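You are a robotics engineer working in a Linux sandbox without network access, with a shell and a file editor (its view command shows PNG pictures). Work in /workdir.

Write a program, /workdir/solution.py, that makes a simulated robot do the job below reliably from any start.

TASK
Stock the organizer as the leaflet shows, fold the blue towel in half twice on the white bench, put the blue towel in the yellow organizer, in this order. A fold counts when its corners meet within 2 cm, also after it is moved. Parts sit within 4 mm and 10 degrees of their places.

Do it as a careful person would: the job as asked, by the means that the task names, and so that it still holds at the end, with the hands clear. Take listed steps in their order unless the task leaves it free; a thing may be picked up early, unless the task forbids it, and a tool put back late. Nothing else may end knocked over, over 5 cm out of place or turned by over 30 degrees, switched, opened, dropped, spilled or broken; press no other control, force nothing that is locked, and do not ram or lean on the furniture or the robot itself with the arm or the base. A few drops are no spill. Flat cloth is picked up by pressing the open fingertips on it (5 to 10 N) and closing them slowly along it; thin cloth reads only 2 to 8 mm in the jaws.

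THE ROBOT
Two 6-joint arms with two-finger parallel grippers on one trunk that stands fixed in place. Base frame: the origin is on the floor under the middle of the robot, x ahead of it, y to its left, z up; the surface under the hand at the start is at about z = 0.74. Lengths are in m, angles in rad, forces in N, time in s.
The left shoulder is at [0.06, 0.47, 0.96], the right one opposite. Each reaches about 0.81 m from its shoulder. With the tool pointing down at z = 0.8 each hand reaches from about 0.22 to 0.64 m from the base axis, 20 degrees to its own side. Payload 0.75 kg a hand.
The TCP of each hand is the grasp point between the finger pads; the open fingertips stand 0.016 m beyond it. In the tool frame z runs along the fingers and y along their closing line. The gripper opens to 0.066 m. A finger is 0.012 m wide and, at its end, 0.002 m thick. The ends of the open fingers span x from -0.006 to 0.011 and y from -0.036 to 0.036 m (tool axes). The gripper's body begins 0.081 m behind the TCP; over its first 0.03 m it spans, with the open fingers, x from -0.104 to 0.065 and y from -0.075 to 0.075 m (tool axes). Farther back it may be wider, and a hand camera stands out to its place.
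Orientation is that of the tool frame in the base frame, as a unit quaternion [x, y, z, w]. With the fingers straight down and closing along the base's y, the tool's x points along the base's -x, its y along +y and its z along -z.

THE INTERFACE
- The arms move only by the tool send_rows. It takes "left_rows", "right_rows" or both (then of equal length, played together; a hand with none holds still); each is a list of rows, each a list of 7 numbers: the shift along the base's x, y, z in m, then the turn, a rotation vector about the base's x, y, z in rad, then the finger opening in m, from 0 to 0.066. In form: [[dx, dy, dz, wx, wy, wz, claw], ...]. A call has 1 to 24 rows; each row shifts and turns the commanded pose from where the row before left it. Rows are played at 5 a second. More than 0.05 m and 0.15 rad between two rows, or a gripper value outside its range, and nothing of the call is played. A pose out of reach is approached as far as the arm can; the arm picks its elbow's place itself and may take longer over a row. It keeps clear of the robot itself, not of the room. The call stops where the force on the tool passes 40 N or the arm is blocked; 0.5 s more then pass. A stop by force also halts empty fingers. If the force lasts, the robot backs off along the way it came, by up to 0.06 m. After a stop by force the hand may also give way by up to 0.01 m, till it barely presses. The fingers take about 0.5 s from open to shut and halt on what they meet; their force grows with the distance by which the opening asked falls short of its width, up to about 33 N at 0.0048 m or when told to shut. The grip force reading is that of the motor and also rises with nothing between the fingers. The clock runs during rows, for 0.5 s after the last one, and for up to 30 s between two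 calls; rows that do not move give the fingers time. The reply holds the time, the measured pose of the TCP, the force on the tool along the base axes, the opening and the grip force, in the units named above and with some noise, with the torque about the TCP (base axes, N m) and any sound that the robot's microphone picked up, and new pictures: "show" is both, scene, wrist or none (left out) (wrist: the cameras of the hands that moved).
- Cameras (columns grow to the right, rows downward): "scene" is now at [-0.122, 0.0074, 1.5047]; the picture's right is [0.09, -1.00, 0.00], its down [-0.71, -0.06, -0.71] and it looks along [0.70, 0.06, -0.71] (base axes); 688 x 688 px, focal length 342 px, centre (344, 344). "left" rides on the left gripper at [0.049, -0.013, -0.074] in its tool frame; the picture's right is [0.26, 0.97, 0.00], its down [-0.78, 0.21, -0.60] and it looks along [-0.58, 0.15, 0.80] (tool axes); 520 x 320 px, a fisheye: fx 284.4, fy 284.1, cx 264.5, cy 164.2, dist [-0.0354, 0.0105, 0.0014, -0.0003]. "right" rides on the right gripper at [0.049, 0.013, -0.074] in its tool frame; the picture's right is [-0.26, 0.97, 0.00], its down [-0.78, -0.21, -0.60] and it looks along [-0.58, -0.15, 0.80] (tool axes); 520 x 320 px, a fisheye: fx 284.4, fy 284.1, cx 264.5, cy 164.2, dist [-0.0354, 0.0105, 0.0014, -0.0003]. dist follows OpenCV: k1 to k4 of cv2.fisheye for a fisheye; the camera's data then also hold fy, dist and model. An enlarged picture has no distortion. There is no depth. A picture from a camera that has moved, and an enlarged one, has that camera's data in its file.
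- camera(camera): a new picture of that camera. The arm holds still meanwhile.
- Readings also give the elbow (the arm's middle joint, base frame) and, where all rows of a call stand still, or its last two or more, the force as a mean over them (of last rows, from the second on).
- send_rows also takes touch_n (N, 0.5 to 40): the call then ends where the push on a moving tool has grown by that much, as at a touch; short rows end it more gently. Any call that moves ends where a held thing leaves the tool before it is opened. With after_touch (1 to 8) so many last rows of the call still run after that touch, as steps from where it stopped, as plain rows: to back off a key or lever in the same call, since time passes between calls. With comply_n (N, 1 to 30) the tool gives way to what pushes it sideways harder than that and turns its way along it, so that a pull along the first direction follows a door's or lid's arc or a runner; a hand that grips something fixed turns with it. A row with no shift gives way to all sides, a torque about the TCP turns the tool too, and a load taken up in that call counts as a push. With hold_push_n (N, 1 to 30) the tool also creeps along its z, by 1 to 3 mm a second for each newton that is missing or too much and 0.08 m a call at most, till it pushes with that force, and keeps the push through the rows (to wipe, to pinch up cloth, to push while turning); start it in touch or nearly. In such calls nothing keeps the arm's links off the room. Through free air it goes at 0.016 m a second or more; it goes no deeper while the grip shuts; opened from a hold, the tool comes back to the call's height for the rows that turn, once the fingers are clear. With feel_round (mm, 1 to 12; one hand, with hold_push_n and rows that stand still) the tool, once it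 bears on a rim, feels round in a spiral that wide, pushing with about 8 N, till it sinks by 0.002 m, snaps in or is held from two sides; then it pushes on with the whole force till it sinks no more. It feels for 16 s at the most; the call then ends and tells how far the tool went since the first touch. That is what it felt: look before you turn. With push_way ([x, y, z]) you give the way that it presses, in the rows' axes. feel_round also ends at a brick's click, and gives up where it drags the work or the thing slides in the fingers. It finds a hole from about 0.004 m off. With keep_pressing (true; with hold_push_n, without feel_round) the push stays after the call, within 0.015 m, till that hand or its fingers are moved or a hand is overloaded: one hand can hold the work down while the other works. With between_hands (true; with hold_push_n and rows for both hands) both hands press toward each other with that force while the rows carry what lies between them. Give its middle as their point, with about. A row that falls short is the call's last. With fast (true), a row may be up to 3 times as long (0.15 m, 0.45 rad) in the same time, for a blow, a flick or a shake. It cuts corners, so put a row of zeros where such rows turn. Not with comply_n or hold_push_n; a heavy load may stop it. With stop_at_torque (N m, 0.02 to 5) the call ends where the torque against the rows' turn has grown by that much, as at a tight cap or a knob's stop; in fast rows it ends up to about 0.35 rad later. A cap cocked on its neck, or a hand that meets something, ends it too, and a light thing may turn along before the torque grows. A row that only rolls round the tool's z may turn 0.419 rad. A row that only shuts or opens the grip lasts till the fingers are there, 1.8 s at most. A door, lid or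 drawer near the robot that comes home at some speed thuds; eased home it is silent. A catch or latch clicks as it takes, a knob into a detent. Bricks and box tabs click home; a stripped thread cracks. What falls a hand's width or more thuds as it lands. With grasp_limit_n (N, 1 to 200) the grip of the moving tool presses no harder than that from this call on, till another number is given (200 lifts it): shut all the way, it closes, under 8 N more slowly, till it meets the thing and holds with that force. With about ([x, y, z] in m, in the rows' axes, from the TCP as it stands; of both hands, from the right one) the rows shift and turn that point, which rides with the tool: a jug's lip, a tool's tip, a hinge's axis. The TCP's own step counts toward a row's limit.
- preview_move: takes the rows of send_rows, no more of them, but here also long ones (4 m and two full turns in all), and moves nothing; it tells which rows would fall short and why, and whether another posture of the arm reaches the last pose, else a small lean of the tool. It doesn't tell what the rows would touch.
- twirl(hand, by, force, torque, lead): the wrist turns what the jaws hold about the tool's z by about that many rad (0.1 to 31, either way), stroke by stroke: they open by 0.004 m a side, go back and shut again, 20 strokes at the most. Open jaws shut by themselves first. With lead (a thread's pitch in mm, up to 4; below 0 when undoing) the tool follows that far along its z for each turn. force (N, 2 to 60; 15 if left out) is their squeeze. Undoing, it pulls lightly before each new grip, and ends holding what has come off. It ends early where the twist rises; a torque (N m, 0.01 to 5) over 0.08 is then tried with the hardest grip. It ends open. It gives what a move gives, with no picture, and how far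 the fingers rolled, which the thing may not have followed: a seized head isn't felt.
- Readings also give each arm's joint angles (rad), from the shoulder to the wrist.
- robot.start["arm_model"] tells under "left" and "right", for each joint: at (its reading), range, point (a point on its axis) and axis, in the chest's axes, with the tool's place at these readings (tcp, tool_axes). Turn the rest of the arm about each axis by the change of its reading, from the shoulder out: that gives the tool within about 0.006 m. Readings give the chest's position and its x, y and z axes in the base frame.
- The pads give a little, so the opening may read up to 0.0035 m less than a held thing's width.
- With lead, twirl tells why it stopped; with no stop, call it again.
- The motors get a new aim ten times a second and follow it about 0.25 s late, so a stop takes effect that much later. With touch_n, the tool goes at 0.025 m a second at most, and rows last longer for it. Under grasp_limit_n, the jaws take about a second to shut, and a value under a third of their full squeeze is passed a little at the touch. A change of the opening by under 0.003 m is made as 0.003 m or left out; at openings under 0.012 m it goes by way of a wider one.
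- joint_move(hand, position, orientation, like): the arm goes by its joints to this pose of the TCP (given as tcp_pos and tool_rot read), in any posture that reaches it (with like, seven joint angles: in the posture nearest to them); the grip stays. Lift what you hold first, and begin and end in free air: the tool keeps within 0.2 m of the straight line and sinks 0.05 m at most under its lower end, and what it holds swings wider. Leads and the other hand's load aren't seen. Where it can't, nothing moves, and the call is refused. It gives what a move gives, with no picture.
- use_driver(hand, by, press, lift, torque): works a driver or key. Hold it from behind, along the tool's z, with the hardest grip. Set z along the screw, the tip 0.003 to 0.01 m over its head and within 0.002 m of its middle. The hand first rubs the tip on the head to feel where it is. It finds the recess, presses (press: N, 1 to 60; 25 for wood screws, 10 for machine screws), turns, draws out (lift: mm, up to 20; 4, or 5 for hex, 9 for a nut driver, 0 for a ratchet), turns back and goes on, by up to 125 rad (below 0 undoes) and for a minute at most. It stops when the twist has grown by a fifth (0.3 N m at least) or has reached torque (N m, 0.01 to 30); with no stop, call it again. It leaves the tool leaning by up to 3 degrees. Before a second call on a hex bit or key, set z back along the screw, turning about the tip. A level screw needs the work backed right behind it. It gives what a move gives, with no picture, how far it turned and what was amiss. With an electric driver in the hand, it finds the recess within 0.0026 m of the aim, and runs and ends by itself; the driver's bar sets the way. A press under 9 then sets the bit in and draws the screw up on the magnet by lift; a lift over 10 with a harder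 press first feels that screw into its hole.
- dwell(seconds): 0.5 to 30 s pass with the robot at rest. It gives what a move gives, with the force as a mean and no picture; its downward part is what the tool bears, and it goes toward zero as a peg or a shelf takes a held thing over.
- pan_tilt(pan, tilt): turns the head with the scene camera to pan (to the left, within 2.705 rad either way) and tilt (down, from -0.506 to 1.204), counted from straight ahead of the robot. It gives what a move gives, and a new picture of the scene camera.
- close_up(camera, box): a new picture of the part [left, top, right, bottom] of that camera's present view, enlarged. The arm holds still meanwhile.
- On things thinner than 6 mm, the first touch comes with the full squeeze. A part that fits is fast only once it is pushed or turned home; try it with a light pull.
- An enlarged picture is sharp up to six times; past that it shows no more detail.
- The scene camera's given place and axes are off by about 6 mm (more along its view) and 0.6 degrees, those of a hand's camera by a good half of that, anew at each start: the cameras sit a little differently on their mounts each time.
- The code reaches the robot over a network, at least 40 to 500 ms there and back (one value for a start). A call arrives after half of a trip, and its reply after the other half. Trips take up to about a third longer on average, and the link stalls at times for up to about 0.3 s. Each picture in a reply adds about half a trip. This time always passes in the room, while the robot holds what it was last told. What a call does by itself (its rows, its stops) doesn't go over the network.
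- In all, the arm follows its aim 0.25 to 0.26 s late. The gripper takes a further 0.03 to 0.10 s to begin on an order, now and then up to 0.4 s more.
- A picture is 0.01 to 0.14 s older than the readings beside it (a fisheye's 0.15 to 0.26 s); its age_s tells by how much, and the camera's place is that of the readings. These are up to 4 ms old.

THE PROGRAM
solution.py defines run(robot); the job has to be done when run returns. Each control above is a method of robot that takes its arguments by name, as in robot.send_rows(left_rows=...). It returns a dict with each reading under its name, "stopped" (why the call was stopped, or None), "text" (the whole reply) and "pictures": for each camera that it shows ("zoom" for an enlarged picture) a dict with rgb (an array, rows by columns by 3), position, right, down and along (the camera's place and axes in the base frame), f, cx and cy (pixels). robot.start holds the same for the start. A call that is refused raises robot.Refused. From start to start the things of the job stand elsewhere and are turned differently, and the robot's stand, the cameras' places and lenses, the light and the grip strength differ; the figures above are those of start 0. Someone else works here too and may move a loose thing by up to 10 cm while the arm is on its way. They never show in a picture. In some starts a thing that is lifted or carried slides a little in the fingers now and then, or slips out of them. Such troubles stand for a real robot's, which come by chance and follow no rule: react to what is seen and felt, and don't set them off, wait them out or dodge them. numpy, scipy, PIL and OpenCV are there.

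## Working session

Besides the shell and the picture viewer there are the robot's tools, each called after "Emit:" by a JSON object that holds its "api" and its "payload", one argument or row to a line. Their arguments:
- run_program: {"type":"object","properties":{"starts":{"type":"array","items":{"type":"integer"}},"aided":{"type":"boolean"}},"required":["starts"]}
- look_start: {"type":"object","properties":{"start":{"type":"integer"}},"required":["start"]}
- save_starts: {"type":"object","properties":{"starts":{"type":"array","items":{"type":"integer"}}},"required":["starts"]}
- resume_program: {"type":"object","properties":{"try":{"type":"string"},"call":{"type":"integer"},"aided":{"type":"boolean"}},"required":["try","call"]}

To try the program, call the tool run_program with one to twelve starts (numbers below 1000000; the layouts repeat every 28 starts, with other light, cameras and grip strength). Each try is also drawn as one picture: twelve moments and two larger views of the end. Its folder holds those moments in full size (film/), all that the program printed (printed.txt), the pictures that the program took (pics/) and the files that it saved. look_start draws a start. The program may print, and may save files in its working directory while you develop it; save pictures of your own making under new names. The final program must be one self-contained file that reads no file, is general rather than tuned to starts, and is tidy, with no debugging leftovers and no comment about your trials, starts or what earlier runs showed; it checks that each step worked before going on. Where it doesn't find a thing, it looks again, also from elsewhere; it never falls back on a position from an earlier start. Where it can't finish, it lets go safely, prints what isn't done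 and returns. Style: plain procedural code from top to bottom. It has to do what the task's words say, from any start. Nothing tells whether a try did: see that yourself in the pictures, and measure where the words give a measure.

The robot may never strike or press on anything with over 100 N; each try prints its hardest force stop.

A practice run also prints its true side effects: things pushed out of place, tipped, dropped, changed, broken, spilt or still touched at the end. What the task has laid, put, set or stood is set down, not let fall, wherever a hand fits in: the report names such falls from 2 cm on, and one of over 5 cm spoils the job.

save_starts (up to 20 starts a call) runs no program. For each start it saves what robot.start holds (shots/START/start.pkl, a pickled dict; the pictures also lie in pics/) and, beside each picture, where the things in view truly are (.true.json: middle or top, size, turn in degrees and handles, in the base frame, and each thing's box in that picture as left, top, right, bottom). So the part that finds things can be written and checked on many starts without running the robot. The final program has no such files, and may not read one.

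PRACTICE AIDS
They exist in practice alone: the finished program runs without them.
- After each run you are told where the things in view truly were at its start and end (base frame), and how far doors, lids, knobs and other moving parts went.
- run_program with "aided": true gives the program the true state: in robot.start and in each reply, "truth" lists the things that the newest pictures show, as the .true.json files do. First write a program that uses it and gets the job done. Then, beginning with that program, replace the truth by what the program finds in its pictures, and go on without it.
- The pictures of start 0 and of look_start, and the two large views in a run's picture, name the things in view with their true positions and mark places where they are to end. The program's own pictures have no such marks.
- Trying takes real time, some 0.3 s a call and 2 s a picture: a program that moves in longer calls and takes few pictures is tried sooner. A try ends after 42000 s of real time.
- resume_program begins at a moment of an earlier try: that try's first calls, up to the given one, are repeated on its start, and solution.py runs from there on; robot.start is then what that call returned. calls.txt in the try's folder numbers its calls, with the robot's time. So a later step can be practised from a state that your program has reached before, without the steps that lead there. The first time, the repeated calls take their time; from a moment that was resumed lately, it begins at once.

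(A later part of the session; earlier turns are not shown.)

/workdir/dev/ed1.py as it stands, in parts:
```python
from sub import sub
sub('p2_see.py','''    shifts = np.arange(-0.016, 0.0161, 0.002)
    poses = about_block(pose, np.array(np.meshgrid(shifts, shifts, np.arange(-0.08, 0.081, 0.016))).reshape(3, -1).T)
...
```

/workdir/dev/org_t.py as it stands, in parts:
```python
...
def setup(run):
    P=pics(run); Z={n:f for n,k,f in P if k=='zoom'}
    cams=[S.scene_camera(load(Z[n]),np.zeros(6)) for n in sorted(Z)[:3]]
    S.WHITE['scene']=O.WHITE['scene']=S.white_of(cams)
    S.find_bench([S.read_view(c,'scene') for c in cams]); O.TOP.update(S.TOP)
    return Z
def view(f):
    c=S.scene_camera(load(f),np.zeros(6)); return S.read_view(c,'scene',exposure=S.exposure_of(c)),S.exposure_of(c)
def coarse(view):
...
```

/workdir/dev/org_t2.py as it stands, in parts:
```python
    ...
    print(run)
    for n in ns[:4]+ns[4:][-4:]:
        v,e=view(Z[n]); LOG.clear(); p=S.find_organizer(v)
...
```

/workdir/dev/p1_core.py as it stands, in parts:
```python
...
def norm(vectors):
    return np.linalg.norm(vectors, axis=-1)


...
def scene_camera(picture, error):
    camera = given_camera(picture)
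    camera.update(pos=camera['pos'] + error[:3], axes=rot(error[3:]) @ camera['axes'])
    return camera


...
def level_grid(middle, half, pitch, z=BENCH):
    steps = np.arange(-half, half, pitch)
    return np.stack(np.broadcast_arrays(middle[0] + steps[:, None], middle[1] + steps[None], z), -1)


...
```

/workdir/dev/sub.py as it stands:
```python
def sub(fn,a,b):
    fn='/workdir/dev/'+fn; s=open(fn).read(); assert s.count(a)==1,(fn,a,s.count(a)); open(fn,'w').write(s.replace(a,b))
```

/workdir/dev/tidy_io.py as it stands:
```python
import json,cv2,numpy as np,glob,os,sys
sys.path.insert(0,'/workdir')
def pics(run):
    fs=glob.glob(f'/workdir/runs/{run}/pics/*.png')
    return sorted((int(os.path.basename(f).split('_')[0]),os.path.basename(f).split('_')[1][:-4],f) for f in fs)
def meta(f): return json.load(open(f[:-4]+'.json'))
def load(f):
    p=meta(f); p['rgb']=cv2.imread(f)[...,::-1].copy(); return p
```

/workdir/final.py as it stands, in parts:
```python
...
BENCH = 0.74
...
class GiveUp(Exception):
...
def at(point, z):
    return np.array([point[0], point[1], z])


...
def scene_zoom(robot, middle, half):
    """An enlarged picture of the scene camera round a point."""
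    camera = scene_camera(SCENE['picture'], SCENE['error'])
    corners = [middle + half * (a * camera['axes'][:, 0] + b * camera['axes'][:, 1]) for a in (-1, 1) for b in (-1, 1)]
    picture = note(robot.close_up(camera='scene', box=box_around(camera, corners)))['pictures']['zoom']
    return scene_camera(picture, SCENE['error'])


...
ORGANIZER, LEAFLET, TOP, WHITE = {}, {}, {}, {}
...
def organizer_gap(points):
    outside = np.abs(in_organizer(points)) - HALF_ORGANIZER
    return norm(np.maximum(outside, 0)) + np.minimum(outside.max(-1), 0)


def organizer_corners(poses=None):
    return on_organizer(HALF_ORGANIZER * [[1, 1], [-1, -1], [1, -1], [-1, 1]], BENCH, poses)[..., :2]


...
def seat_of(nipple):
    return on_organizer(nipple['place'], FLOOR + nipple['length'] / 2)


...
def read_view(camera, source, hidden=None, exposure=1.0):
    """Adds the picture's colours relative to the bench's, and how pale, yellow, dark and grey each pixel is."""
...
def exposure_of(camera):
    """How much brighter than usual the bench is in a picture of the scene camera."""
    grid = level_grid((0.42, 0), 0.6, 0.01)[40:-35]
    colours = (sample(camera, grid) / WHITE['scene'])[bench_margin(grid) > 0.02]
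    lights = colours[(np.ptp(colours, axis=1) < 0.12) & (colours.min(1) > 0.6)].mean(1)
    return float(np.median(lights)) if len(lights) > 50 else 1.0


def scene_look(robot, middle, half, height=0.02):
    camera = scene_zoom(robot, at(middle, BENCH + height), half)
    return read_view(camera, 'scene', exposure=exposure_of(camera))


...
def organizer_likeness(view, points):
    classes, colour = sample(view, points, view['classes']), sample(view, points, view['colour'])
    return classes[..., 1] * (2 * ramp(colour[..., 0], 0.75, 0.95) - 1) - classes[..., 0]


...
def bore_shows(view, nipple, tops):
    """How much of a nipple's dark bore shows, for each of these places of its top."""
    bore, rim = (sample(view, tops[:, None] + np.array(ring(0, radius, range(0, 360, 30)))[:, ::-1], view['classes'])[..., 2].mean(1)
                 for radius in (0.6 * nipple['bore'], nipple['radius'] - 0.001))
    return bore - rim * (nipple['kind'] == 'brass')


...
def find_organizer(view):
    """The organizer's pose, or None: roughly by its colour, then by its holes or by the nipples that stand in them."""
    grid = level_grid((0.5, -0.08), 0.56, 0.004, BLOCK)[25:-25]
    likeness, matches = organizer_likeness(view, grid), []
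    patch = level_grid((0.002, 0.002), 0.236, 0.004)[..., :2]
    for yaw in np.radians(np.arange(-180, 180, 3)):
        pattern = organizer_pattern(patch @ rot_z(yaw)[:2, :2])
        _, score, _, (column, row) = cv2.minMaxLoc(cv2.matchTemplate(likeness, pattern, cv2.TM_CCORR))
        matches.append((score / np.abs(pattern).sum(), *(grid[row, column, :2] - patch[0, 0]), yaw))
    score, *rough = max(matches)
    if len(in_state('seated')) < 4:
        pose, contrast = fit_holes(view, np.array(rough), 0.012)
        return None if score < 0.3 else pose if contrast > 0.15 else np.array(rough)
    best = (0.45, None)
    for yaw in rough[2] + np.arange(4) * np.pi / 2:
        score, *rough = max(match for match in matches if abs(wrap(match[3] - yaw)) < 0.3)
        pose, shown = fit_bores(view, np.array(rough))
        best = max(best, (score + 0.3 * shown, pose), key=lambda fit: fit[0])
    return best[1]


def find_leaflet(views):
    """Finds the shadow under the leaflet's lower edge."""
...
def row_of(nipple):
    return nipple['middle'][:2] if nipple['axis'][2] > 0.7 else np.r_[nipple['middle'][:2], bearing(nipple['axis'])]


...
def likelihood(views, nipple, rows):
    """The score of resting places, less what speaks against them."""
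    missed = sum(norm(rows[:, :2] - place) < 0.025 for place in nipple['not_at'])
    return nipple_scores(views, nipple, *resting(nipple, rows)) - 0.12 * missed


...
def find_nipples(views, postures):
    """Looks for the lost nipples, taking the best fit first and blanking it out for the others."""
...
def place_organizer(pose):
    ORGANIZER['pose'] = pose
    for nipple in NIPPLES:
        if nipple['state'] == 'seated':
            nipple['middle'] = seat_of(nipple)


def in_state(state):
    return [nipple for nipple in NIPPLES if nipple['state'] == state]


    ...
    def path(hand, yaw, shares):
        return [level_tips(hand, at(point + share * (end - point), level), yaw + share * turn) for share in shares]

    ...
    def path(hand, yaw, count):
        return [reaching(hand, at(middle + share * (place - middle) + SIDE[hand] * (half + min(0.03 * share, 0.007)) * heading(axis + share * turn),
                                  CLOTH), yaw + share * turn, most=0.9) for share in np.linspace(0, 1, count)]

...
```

```bash
cd /workdir/dev; nproc; cat > org_t4.py <<'E'
import sys; sys.path.insert(0,'/workdir/dev')
from org_t import *
first={1026:357,2001:520,2004:387,2007:399,2010:462,2013:404,2016:381,2019:597,2022:477,2025:528,2028:364}
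run=sys.argv[1]; Z=setup(run); ref=meta(Z[sorted(Z)[3]])
ns=[n for n in sorted(Z) if abs(meta(Z[n])['cx']-ref['cx'])<1 and abs(meta(Z[n])['f']-ref['f'])<1 and n<first[int(run[-4:])]]
n=ns[0]; out=[]
res=[]
for M in (O,S):
    vs=[view(Z[n+i])[0] if M is S else O.read_view(S.scene_camera(load(Z[n+i]),np.zeros(6)),'scene') for i in range(3)]
    p0=M.find_organizer(vs[0]); M.place_organizer(p0); lf=M.find_leaflet(vs[:2]); M.find_nipples(vs,['standing'])
    res.append((p0,M.LEAFLET.get('pose'),np.array([x['middle'] if x['state']!='lost' else np.zeros(3) for x in M.NIPPLES])))
out.append(f"{run} exp {[round(view(Z[n+i])[1],2) for i in range(3)]} org {((res[0][0]-res[1][0])*1e3).round(1)} leaf {((res[0][1]-res[1][1])*1e3).round(1)} nip {(S.norm(res[0][2]-res[1][2])*1e3).round()} found {[int((r[2][:,2]>0).sum()) for r in res]}")
for n in ns[1:]:
    v=view(Z[n])[0]; S.place_organizer(p0)
    for x in S.NIPPLES: x['state']='seated' if S.bore_shows(v,x,S.level_grid(S.seat_of(x),0.003,0.001,S.FLOOR+x['length']).reshape(-1,3)).max()>0.85 else 'lost'
    p=S.find_organizer(v); out.append(f"    {n} seated {len(S.in_state('seated'))} {None if p is None else ((p-p0)*1e3).round(1)} gap {0 if p is None else S.organizer_gap(S.organizer_corners(p)).max()*1e3:.1f}")
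print('\n'.join(out))
E
time (for r in 128_start1026 $(seq -f 129_start%g 2001 3 2028); do echo $r; done | OMP_NUM_THREADS=1 OPENBLAS_NUM_THREADS=1 xargs -P 4 -n1 python3 org_t4.py)
```

```text
2
129_start2004 exp [1.03, 1.0, 1.0] org [0. 0. 0.] leaf [0. 0. 0.] nip [0. 0. 0. 0. 0. 0. 0. 0. 0. 0. 1. 0.] found [11, 11]
128_start1026 exp [1.03, 1.02, 1.01] org [0. 0. 0.] leaf [0. 0. 0.] nip [0. 0. 0. 0. 0. 0. 0. 0. 0. 0. 0. 0.] found [12, 12]
129_start2007 exp [0.91, 0.98, 1.04] org [0. 0. 0.] leaf [0. 0. 0.] nip [0. 1. 0. 0. 0. 0. 0. 1. 0. 0. 0. 0.] found [12, 12]
129_start2001 exp [1.02, 0.98, 0.97] org [0. 0. 0.] leaf [0. 0. 0.] nip [0. 0. 0. 0. 0. 0. 1. 0. 0. 0. 0. 0.] found [10, 10]
129_start2016 exp [1.02, 1.03, 1.01] org [0. 0. 0.] leaf [0. 0. 0.] nip [0. 0. 0. 0. 0. 0. 0. 0. 0. 0. 0. 0.] found [12, 12]
129_start2013 exp [0.93, 0.9, 1.05] org [0. 0. 0.] leaf [0.1 2.  0. ] nip [  1.   0.   1.   1.   0.   0. 297. 291.   0.   1.   0.   0.] found [12, 12]
    93 seated 1 [ 0.  -0.2  0.8] gap 0.3
129_start2010 exp [1.02, 1.03, 1.02] org [0. 0. 0.] leaf [0. 0. 0.] nip [367.  58.   0.   0.   0.   0.   0.   0.   0.   0.   0.   0.] found [11, 11]
129_start2022 exp [0.99, 0.96, 0.96] org [0. 0. 0.] leaf [0. 0. 0.] nip [0. 0. 0. 0. 0. 0. 0. 1. 0. 0. 0. 0.] found [12, 12]
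    420 seated 11 [ 0.  -1.8  0.1] gap 1.8
    443 seated 11 [ 0.  -1.8  0.1] gap 1.8
129_start2028 exp [1.01, 1.02, 1.0] org [0. 0. 0.] leaf [0. 0. 0.] nip [0. 0. 0. 0. 0. 0. 0. 0. 0. 0. 0. 1.] found [12, 12]
129_start2019 exp [1.02, 1.0, 0.99] org [0. 0. 0.] leaf [0. 0. 0.] nip [0. 0. 0. 0. 0. 0. 0. 0. 0. 0. 0. 0.] found [12, 12]
    251 seated 6 [-1.5 -0.5  7.5] gap 2.4
    270 seated 6 [-1.5 -0.5  7.5] gap 2.4
    312 seated 6 [-1.3 -0.8  5.1] gap 1.8
    332 seated 6 [-1.3 -0.8  5.1] gap 1.8
    428 seated 9 [-1.6  0.2  9.5] gap 2.8
    524 seated 11 [-1.9  0.2  7.5] gap 2.8
    551 seated 11 [-2.2  0.1  7.5] gap 3.1
129_start2025 exp [1.02, 1.02, 1.02] org [0. 0. 0.] leaf [0.4 2.6 8.7] nip [0. 0. 0. 0. 0. 0. 0. 0. 0. 0. 0. 0.] found [12, 12]
    433 seated 11 [-2.9 -1.1  5.7] gap 3.4
    454 seated 11 [-2.9 -1.1  5.7] gap 3.4
    472 seated 11 [-2.9 -1.1  5.7] gap 3.4
    493 seated 11 [-2.9 -1.1  5.7] gap 3.4
real	0m47.801s
user	1m32.074s
sys	0m1.430s
```

```bash
cd /workdir/dev; cat > org_t5.py <<'E'
import sys,json; sys.path.insert(0,'/workdir/dev')
from org_t import *
run=sys.argv[1]; Z=setup(run); n=sorted(Z)[3]
T=json.load(open(glob.glob('/workdir/shots/%d/pics/*scene*.true.json'%(int(run[-4:])%28))[0]))
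out=[run,str(T)[:0]]
T=T if isinstance(T,list) else T.get('things',T)
out+= [str([(t['name'][:14],np.round(t.get('middle',t.get('top')),3).tolist()) for t in T if 'nipple' in t['name']])]
for M in (O,S):
    vs=[view(Z[n+i])[0] if M is S else O.read_view(S.scene_camera(load(Z[n+i]),np.zeros(6)),'scene') for i in range(3)]
    p0=M.find_organizer(vs[0]); M.place_organizer(p0); lf=M.find_leaflet(vs[:2]); M.find_nipples(vs,['standing'])
    out.append(str([(x['name'][:10],x['middle'].round(3).tolist(),round(float(M.likelihood(vs,x,M.row_of(x)[None])[0]),2)) for i,x in enumerate(M.NIPPLES) if x['state']!='lost' and i in (0,1,6,7)]))
print('\n'.join(out))
E
(echo 129_start2013; echo 129_start2010) | OMP_NUM_THREADS=1 xargs -P 2 -n1 python3 org_t5.py
```

```text
Traceback (most recent call last):
  File "/workdir/dev/org_t5.py", line 7, in <module>
    out+= [str([(t['name'][:14],np.round(t.get('middle',t.get('top')),3).tolist()) for t in T if 'nipple' in t['name']])]
                                ~~~~~~~~^^^^^^^^^^^^^^^^^^^^^^^^^^^^^^^^
TypeError: unsupported operand type(s) for *: 'NoneType' and 'float'
Traceback (most recent call last):
  File "/workdir/dev/org_t5.py", line 7, in <module>
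    out+= [str([(t['name'][:14],np.round(t.get('middle',t.get('top')),3).tolist()) for t in T if 'nipple' in t['name']])]
                                ~~~~~~~~^^^^^^^^^^^^^^^^^^^^^^^^^^^^^^^^
TypeError: unsupported operand type(s) for *: 'NoneType' and 'float'
```

```bash
cd /workdir/dev; sed -i "s/^out+= .*/out+= [str(t)[:150] for t in T if 'nipple' in str(t)]/" org_t5.py; (echo 129_start2013; echo 129_start2010) | OMP_NUM_THREADS=1 xargs -P 2 -n1 python3 org_t5.py
```

```text
129_start2013

{'name': 'brass pipe nipple', 'centre': [0.334, -0.524, 0.759], 'size': [0.021, 0.021, 0.038], 'yaw': -93.0, 'tilt': 0, 'foot_top_z': [0.74, 0.778], '
{'name': 'brass pipe nipple', 'centre': [0.743, -0.369, 0.765], 'size': [0.021, 0.021, 0.051], 'yaw': -29.0, 'tilt': 0, 'foot_top_z': [0.74, 0.791]}
{'name': 'brass pipe nipple', 'centre': [0.417, -0.329, 0.772], 'size': [0.021, 0.021, 0.064], 'yaw': -162.0, 'tilt': 0, 'foot_top_z': [0.74, 0.803], 
{'name': 'brass pipe nipple', 'centre': [0.426, -0.448, 0.778], 'size': [0.021, 0.021, 0.076], 'yaw': -57.0, 'tilt': 0, 'foot_top_z': [0.74, 0.816], '
{'name': 'brass pipe nipple', 'centre': [0.587, -0.437, 0.784], 'size': [0.021, 0.021, 0.089], 'yaw': -84.0, 'tilt': 0, 'foot_top_z': [0.74, 0.829], '
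{'name': 'brass pipe nipple', 'centre': [0.547, -0.381, 0.791], 'size': [0.021, 0.021, 0.102], 'yaw': -74.0, 'tilt': 0, 'foot_top_z': [0.74, 0.842], '
{'name': 'black pipe nipple', 'centre': [0.42, -0.533, 0.759], 'size': [0.026, 0.026, 0.038], 'yaw': 27.0, 'tilt': 0, 'foot_top_z': [0.74, 0.778], 'bo
{'name': 'black pipe nipple', 'centre': [0.7, -0.538, 0.765], 'size': [0.026, 0.026, 0.051], 'yaw': 62.0, 'tilt': 0, 'foot_top_z': [0.74, 0.791], 'box
{'name': 'black pipe nipple', 'centre': [0.483, -0.501, 0.772], 'size': [0.026, 0.026, 0.064], 'yaw': 161.0, 'tilt': 0, 'foot_top_z': [0.74, 0.803], '
{'name': 'black pipe nipple', 'centre': [0.363, -0.339, 0.778], 'size': [0.026, 0.026, 0.076], 'yaw': 164.0, 'tilt': 0, 'foot_top_z': [0.74, 0.816], '
{'name': 'black pipe nipple', 'centre': [0.623, -0.494, 0.784], 'size': [0.026, 0.026, 0.089], 'yaw': 89.0, 'tilt': 0, 'foot_top_z': [0.74, 0.829], 'b
{'name': 'black pipe nipple', 'centre': [0.651, -0.337, 0.791], 'size': [0.026, 0.026, 0.102], 'yaw': 3.0, 'tilt': 0, 'foot_top_z': [0.74, 0.842], 'bo
[('1.5 in bra', [0.344, -0.52, 0.759], 0.89), ('2 in brass', [0.751, -0.359, 0.765], 0.42), ('1.5 in bla', [0.429, -0.528, 0.759], 0.84), ('2 in black', [0.711, -0.53, 0.765], 0.49)]
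[('1.5 in bra', [0.343, -0.52, 0.759], 0.88), ('2 in brass', [0.751, -0.359, 0.765], 0.42), ('1.5 in bla', [0.726, -0.54, 0.759], 0.62), ('2 in black', [0.42, -0.519, 0.765], 0.51)]
129_start2010

{'name': 'brass pipe nipple', 'centre': [0.712, -0.309, 0.759], 'size': [0.021, 0.021, 0.038], 'yaw': -102.0, 'tilt': 0, 'foot_top_z': [0.74, 0.778]}
{'name': 'brass pipe nipple', 'centre': [0.316, -0.495, 0.765], 'size': [0.021, 0.021, 0.051], 'yaw': 118.0, 'tilt': 0, 'foot_top_z': [0.74, 0.791], '
{'name': 'brass pipe nipple', 'centre': [0.35, -0.444, 0.772], 'size': [0.021, 0.021, 0.064], 'yaw': 72.0, 'tilt': 0, 'foot_top_z': [0.74, 0.803], 'bo
{'name': 'brass pipe nipple', 'centre': [0.456, -0.237, 0.778], 'size': [0.021, 0.021, 0.076], 'yaw': -153.0, 'tilt': 0, 'foot_top_z': [0.74, 0.816], 
{'name': 'brass pipe nipple', 'centre': [0.492, -0.283, 0.784], 'size': [0.021, 0.021, 0.089], 'yaw': -78.0, 'tilt': 0, 'foot_top_z': [0.74, 0.829], '
{'name': 'brass pipe nipple', 'centre': [0.574, -0.227, 0.791], 'size': [0.021, 0.021, 0.102], 'yaw': -122.0, 'tilt': 0, 'foot_top_z': [0.74, 0.842], 
{'name': 'black pipe nipple', 'centre': [0.447, -0.407, 0.759], 'size': [0.026, 0.026, 0.038], 'yaw': 11.0, 'tilt': 0, 'foot_top_z': [0.74, 0.778], 'b
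{'name': 'black pipe nipple', 'centre': [0.505, -0.386, 0.765], 'size': [0.026, 0.026, 0.051], 'yaw': -130.0, 'tilt': 0, 'foot_top_z': [0.74, 0.791], 
{'name': 'black pipe nipple', 'centre': [0.387, -0.237, 0.772], 'size': [0.026, 0.026, 0.064], 'yaw': 162.0, 'tilt': 0, 'foot_top_z': [0.74, 0.803], '
{'name': 'black pipe nipple', 'centre': [0.296, -0.257, 0.778], 'size': [0.026, 0.026, 0.076], 'yaw': 66.0, 'tilt': 0, 'foot_top_z': [0.74, 0.816], 'b
{'name': 'black pipe nipple', 'centre': [0.283, -0.201, 0.784], 'size': [0.026, 0.026, 0.089], 'yaw': -82.0, 'tilt': 0, 'foot_top_z': [0.74, 0.829], '
{'name': 'black pipe nipple', 'centre': [0.322, -0.366, 0.791], 'size': [0.026, 0.026, 0.102], 'yaw': 84.0, 'tilt': 0, 'foot_top_z': [0.74, 0.842], 'b
[('1.5 in bra', [0.354, -0.452, 0.759], 0.84), ('2 in brass', [0.305, -0.486, 0.765], 0.8), ('1.5 in bla', [0.433, -0.4, 0.759], 0.83), ('2 in black', [0.489, -0.379, 0.765], 0.81)]
[('1.5 in bra', [0.691, -0.306, 0.759], 0.84), ('2 in brass', [0.345, -0.444, 0.765], 0.84), ('1.5 in bla', [0.433, -0.4, 0.759], 0.85), ('2 in black', [0.489, -0.379, 0.765], 0.83)]
```

```bash
cd /workdir/dev; cat > ed3.py <<'E'
from sub import sub
sub('p2_see.py','''    camera = scene_zoom(robot, at(middle, BENCH + height), half)
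    return read_view(camera, 'scene', exposure=exposure_of(camera))
''','''    return read_view(scene_zoom(robot, at(middle, BENCH + height), half), 'scene')
''')
sub('p2_see.py','''    likeness, matches = organizer_likeness(view, grid), []
''','''    likeness, matches = organizer_likeness(read_view(view, 'scene', exposure=exposure_of(view)), grid), []
''')
E
PYTHONPATH=. python3 ed3.py; cd ..; python3 dev/strip.py; cd dev; sed -i "s/return S.read_view(c,'scene',exposure=S.exposure_of(c)),/return S.read_view(c,'scene'),/" org_t.py
sed -e "s/^for run in .*/for run in sys.argv[1:]:/" -e "s/ns\[:4\]+ns\[4:\]\[-4:\]/ns[:1]+ns[2:4]+ns[-1:]/" org_t2.py > org_t6.py
(echo 129_start2013; echo 129_start2022; echo 129_start2007; echo 129_start2001) | OMP_NUM_THREADS=1 xargs -P 2 -n1 python3 org_t6.py; cd ..; diff dev/sol_129.py final.py
```

```text
unused: []
2871 lines; 15 over 140
129_start2022
   477 [ 567.9    7.1 1652.5] [0.88 0.12 0.05 0.09] 1.0 [-0.1  0.3  4. ]
   488 [ 595.7 -225.5 1801.6] [0.12 0.   0.16 0.81]
   489 [ 595.7 -225.8 1802. ] [0.12 0.   0.16 0.81]
   4740 [ 588.5   -8.  1527.4] [0.96 0.12 0.07 0.12] 1.0 [-0.  -0.4  0. ]
129_start2013
   404 [ 530.  -137.  -171.5] [0.98 0.24 0.06 0.02] 1.0 [-0.4  0.   0. ]
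   418 [ 530.1 -136.9 -171.7] [0.98 0.24 0.06 0.02] 1.0 [-0.3 -0.5 -2.4]
   428 [ 530.2 -136.7 -170.6] [0.98 0.24 0.06 0.03] 1.0 [-0.3 -0.5 -2.4]
   3243 [550.3 -71.  -50.6] [0.57 0.13 0.07 0.1 ] 0.0 [  1.5  -3.2 -37.1]
129_start2007
   399 [466.5 -31.5 368.7] [0.99 0.12 0.02 0.01] 1.0 [-0.4 -0.2  0. ]
   410 [ 494.7 -112.7  200.1] [0.99 0.23 0.06 0.  ]
   416 [ 510.4 -213.    24. ] [0.97 0.25 0.   0.01]
   578 [476.7 -24.  320.2] [0.99 0.26 0.01 0.08]
129_start2001
   520 [539.2  51.7 103.4] [0.98 0.16 0.   0.06] 0.98 [-0.4 -0.   0. ]
   531 [ 557.8 -123.7   30.4] [0.96 0.17 0.05 0.  ]
   537 [ 562.5 -179.4   80.7] [0.97 0.24 0.08 0.  ]
   837 [550.4  47.4 100.4] [0.98 0.16 0.05 0.05] 0.98 [-0. -0. -0.]
29a30
> PATIENCE = 6500    # the time after which the folding is not begun anew; the stocking gets half of it
550c551
< def read_view(camera, source, hidden=None):
---
> def read_view(camera, source, hidden=None, exposure=1.0):
552c553
<     colour = cv2.GaussianBlur(camera['rgb'].astype(np.float32), (0, 0), 0.8) / WHITE[source]
---
>     colour = cv2.GaussianBlur(camera['rgb'].astype(np.float32), (0, 0), 0.8) / (exposure * WHITE[source])
596,597c597,606
< def scene_look(robot, middle, half):
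<     return read_view(scene_zoom(robot, at(middle, BENCH + 0.02), half), 'scene')
---
> def exposure_of(camera):
>     """How much brighter than usual the bench is in a picture of the scene camera."""
>     grid = level_grid((0.42, 0), 0.6, 0.01)[40:-35]
>     colours = (sample(camera, grid) / WHITE['scene'])[bench_margin(grid) > 0.02]
>     lights = colours[(np.ptp(colours, axis=1) < 0.12) & (colours.min(1) > 0.6)].mean(1)
>     return float(np.median(lights)) if len(lights) > 50 else 1.0
> 
> 
> def scene_look(robot, middle, half, height=0.02):
>     return read_view(scene_zoom(robot, at(middle, BENCH + height), half), 'scene')
648a658,663
> def about_block(pose, rows):
>     """The organizer's pose, shifted and turned about the middle of its holes by each of these rows."""
>     yaw = pose[2] + rows[:, 2]
>     return np.column_stack([pose[:2] + rows[:, :2] + 0.1 * (heading(yaw).T - heading(pose[2])), yaw])
> 
> 
655,658d669
<     def poses(rows):
<         yaw = pose[2] + rows[:, 2]
<         return np.column_stack([pose[:2] + rows[:, :2] + 0.1 * (heading(yaw).T - heading(pose[2])), yaw])
< 
660c671
<         change, seen = edge_strength(view, on_organizer(rims, BLOCK, poses(rows)), outward)
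---
>         change, seen = edge_strength(view, on_organizer(rims, BLOCK, about_block(pose, rows)), outward)
665c676
<     return poses(best[None])[0], contrast
---
>     return about_block(pose, best[None])[0], contrast
702a714,732
> def bore_shows(view, nipple, tops):
>     """How much of a nipple's dark bore shows, for each of these places of its top."""
>     bore, rim = (sample(view, tops[:, None] + np.array(ring(0, radius, range(0, 360, 30)))[:, ::-1], view['classes'])[..., 2].mean(1)
>                  for radius in (0.6 * nipple['bore'], nipple['radius'] - 0.001))
>     return bore - rim * (nipple['kind'] == 'brass')
> 
> 
> def fit_bores(view, pose):
>     """Lays the seated nipples' tops on their bores in a picture. Returns the organizer's pose and how much of them shows."""
>     for step, count, nearly in ((0.003, 14, 0), (0.0015, 4, 0.04)):
>         shifts = step * np.arange(-count, count + 1)
>         rows = np.array(np.meshgrid(shifts, shifts, 8 * step * np.arange(-7, 8))).reshape(3, -1).T
>         poses = about_block(pose, rows)
>         shown = np.mean([bore_shows(view, nipple, on_organizer(nipple['place'], FLOOR + nipple['length'], poses))
>                          for nipple in in_state('seated')], axis=0) - 2 * norm(rows[:, :2])
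>         pose = poses[shown >= shown.max() - nearly].mean(0)
>     return pose, shown.max()
> 
> 
703a734
>     """The organizer's pose, or None: roughly by its colour, then by its holes or by the nipples that stand in them."""
705c736
<     likeness, best = organizer_likeness(view, grid), (0, None)
---
>     likeness, matches = organizer_likeness(read_view(view, 'scene', exposure=exposure_of(view)), grid), []
710,715c741,751
<         if score / np.abs(pattern).sum() > best[0]:
<             best = score / np.abs(pattern).sum(), np.r_[grid[row, column, :2] - patch[0, 0], yaw]
<     if best[0] < 0.3:
<         return None
<     pose, contrast = fit_holes(view, best[1], 0.012)
<     return pose if contrast > 0.15 else best[1]
---
>         matches.append((score / np.abs(pattern).sum(), *(grid[row, column, :2] - patch[0, 0]), yaw))
>     score, *rough = max(matches)
>     if len(in_state('seated')) < 4:
>         pose, contrast = fit_holes(view, np.array(rough), 0.012)
>         return None if score < 0.3 else pose if contrast > 0.15 else np.array(rough)
>     best = (0.45, None)
>     for yaw in rough[2] + np.arange(4) * np.pi / 2:
>         score, *rough = max(match for match in matches if abs(wrap(match[3] - yaw)) < 0.3)
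>         pose, shown = fit_bores(view, np.array(rough))
>         best = max(best, (score + 0.3 * shown, pose), key=lambda fit: fit[0])
>     return best[1]
1160,1165c1196,1199
< def bore_shows(view, nipple, within):
<     """How much of a seated nipple's dark bore shows at the height of its top, within so far of its place."""
<     tops = level_grid(nipple['middle'], within, 0.001, FLOOR + nipple['length']).reshape(-1, 1, 3)
<     bore, rim = (sample(view, tops + np.array(ring(0, radius, range(0, 360, 30)))[:, ::-1], view['classes'])[..., 2].mean(1)
<                  for radius in (0.6 * nipple['bore'], nipple['radius'] - 0.001))
<     return (bore - rim * (nipple['kind'] == 'brass')).max()
---
> def in_its_hole(view, nipple):
>     """Whether the nipple's bore shows over its hole, at the height of its top."""
>     tops = level_grid(seat_of(nipple), 0.0045, 0.001, FLOOR + nipple['length']).reshape(-1, 3)
>     return bore_shows(view, nipple, tops).max() > 0.55
1168c1202
< def check_nipples(robot, views, within=0.0045):
---
> def check_nipples(robot, views):
1170c1204
<     block = read_view(scene_zoom(robot, on_organizer([-0.09, 0], BLOCK + 0.03), 0.18), 'scene')
---
>     block = scene_look(robot, on_organizer([-0.09, 0], 0), 0.18, 0.054)
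1172c1206
<         if bore_shows(block, nipple, within) < 0.55:
---
>         if not in_its_hole(block, nipple):
1433c1467
<             if not in_state('loose'):
---
>             if not in_state('loose') or CLOCK['time'] > PATIENCE / 2:
1721,1722c1755,1756
<     """How far apart a camera shows the layers at a corner of the folded towel, along its two sides:
<     from the steps in the outline, and from the dark lines that edges draw on the layers under them."""
---
>     """How far apart a camera shows the layers at a corner of the folded towel, along its two sides: from the steps in the outline,
>     from the dark lines that edges draw on the layers under them, and from the edge that a tucked-in corner draws across it."""
1740c1774,1777
<     return 0.0005 * (inmost - found.min(0))
---
>     radii = np.arange(80)[:, None]
>     fan = np.int32(found.min(0) + radii[..., None] * heading(np.linspace(0.3, 1.27, 15)).T).clip(0, len(blue) - 1)
>     edges = np.hypot(*np.gradient(np.log(grey.clip(1))))[fan[..., 0], fan[..., 1]] > 0.03
>     return 0.0005 * max(inmost - found.min(0), np.full(2, 0.63 * np.percentile((radii * edges).max(0), 10)), key=norm)
1923c1960
<     """Pinches up both layers. Tells whether the fingers hold enough for that."""
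---
>     """Pinches up both layers. Tells whether the fingers hold enough for that; at the crease, on the right, less will do."""
1925c1962
<     return ARM[hand]['width'] > GENTLY + 0.001
---
>     return ARM[hand]['width'] > GENTLY + (0.001 if hand == 'left' else 0.0004)
2464a2502
>                     TOWEL['tries'] += 3
2488d2525
< PATIENCE = 8000    # the time after which the folding is not begun anew
2817c2854
<     check_nipples(robot, look_over_bench(robot), 0.008)
---
>     check_nipples(robot, look_over_bench(robot))
```

```bash
cd /workdir; sed -i 's/^PATIENCE = 6500/PATIENCE = 6400/' dev/p1_core.py; python3 dev/strip.py; cp final.py solution.py; cp final.py dev/sol_130.py; mkdir -p dev/v130; cp dev/p[0-7]_*.py dev/v130/; python3 -c "import solution; print(solution.PATIENCE)"
```

```text
unused: []
2871 lines; 15 over 140
6400
```

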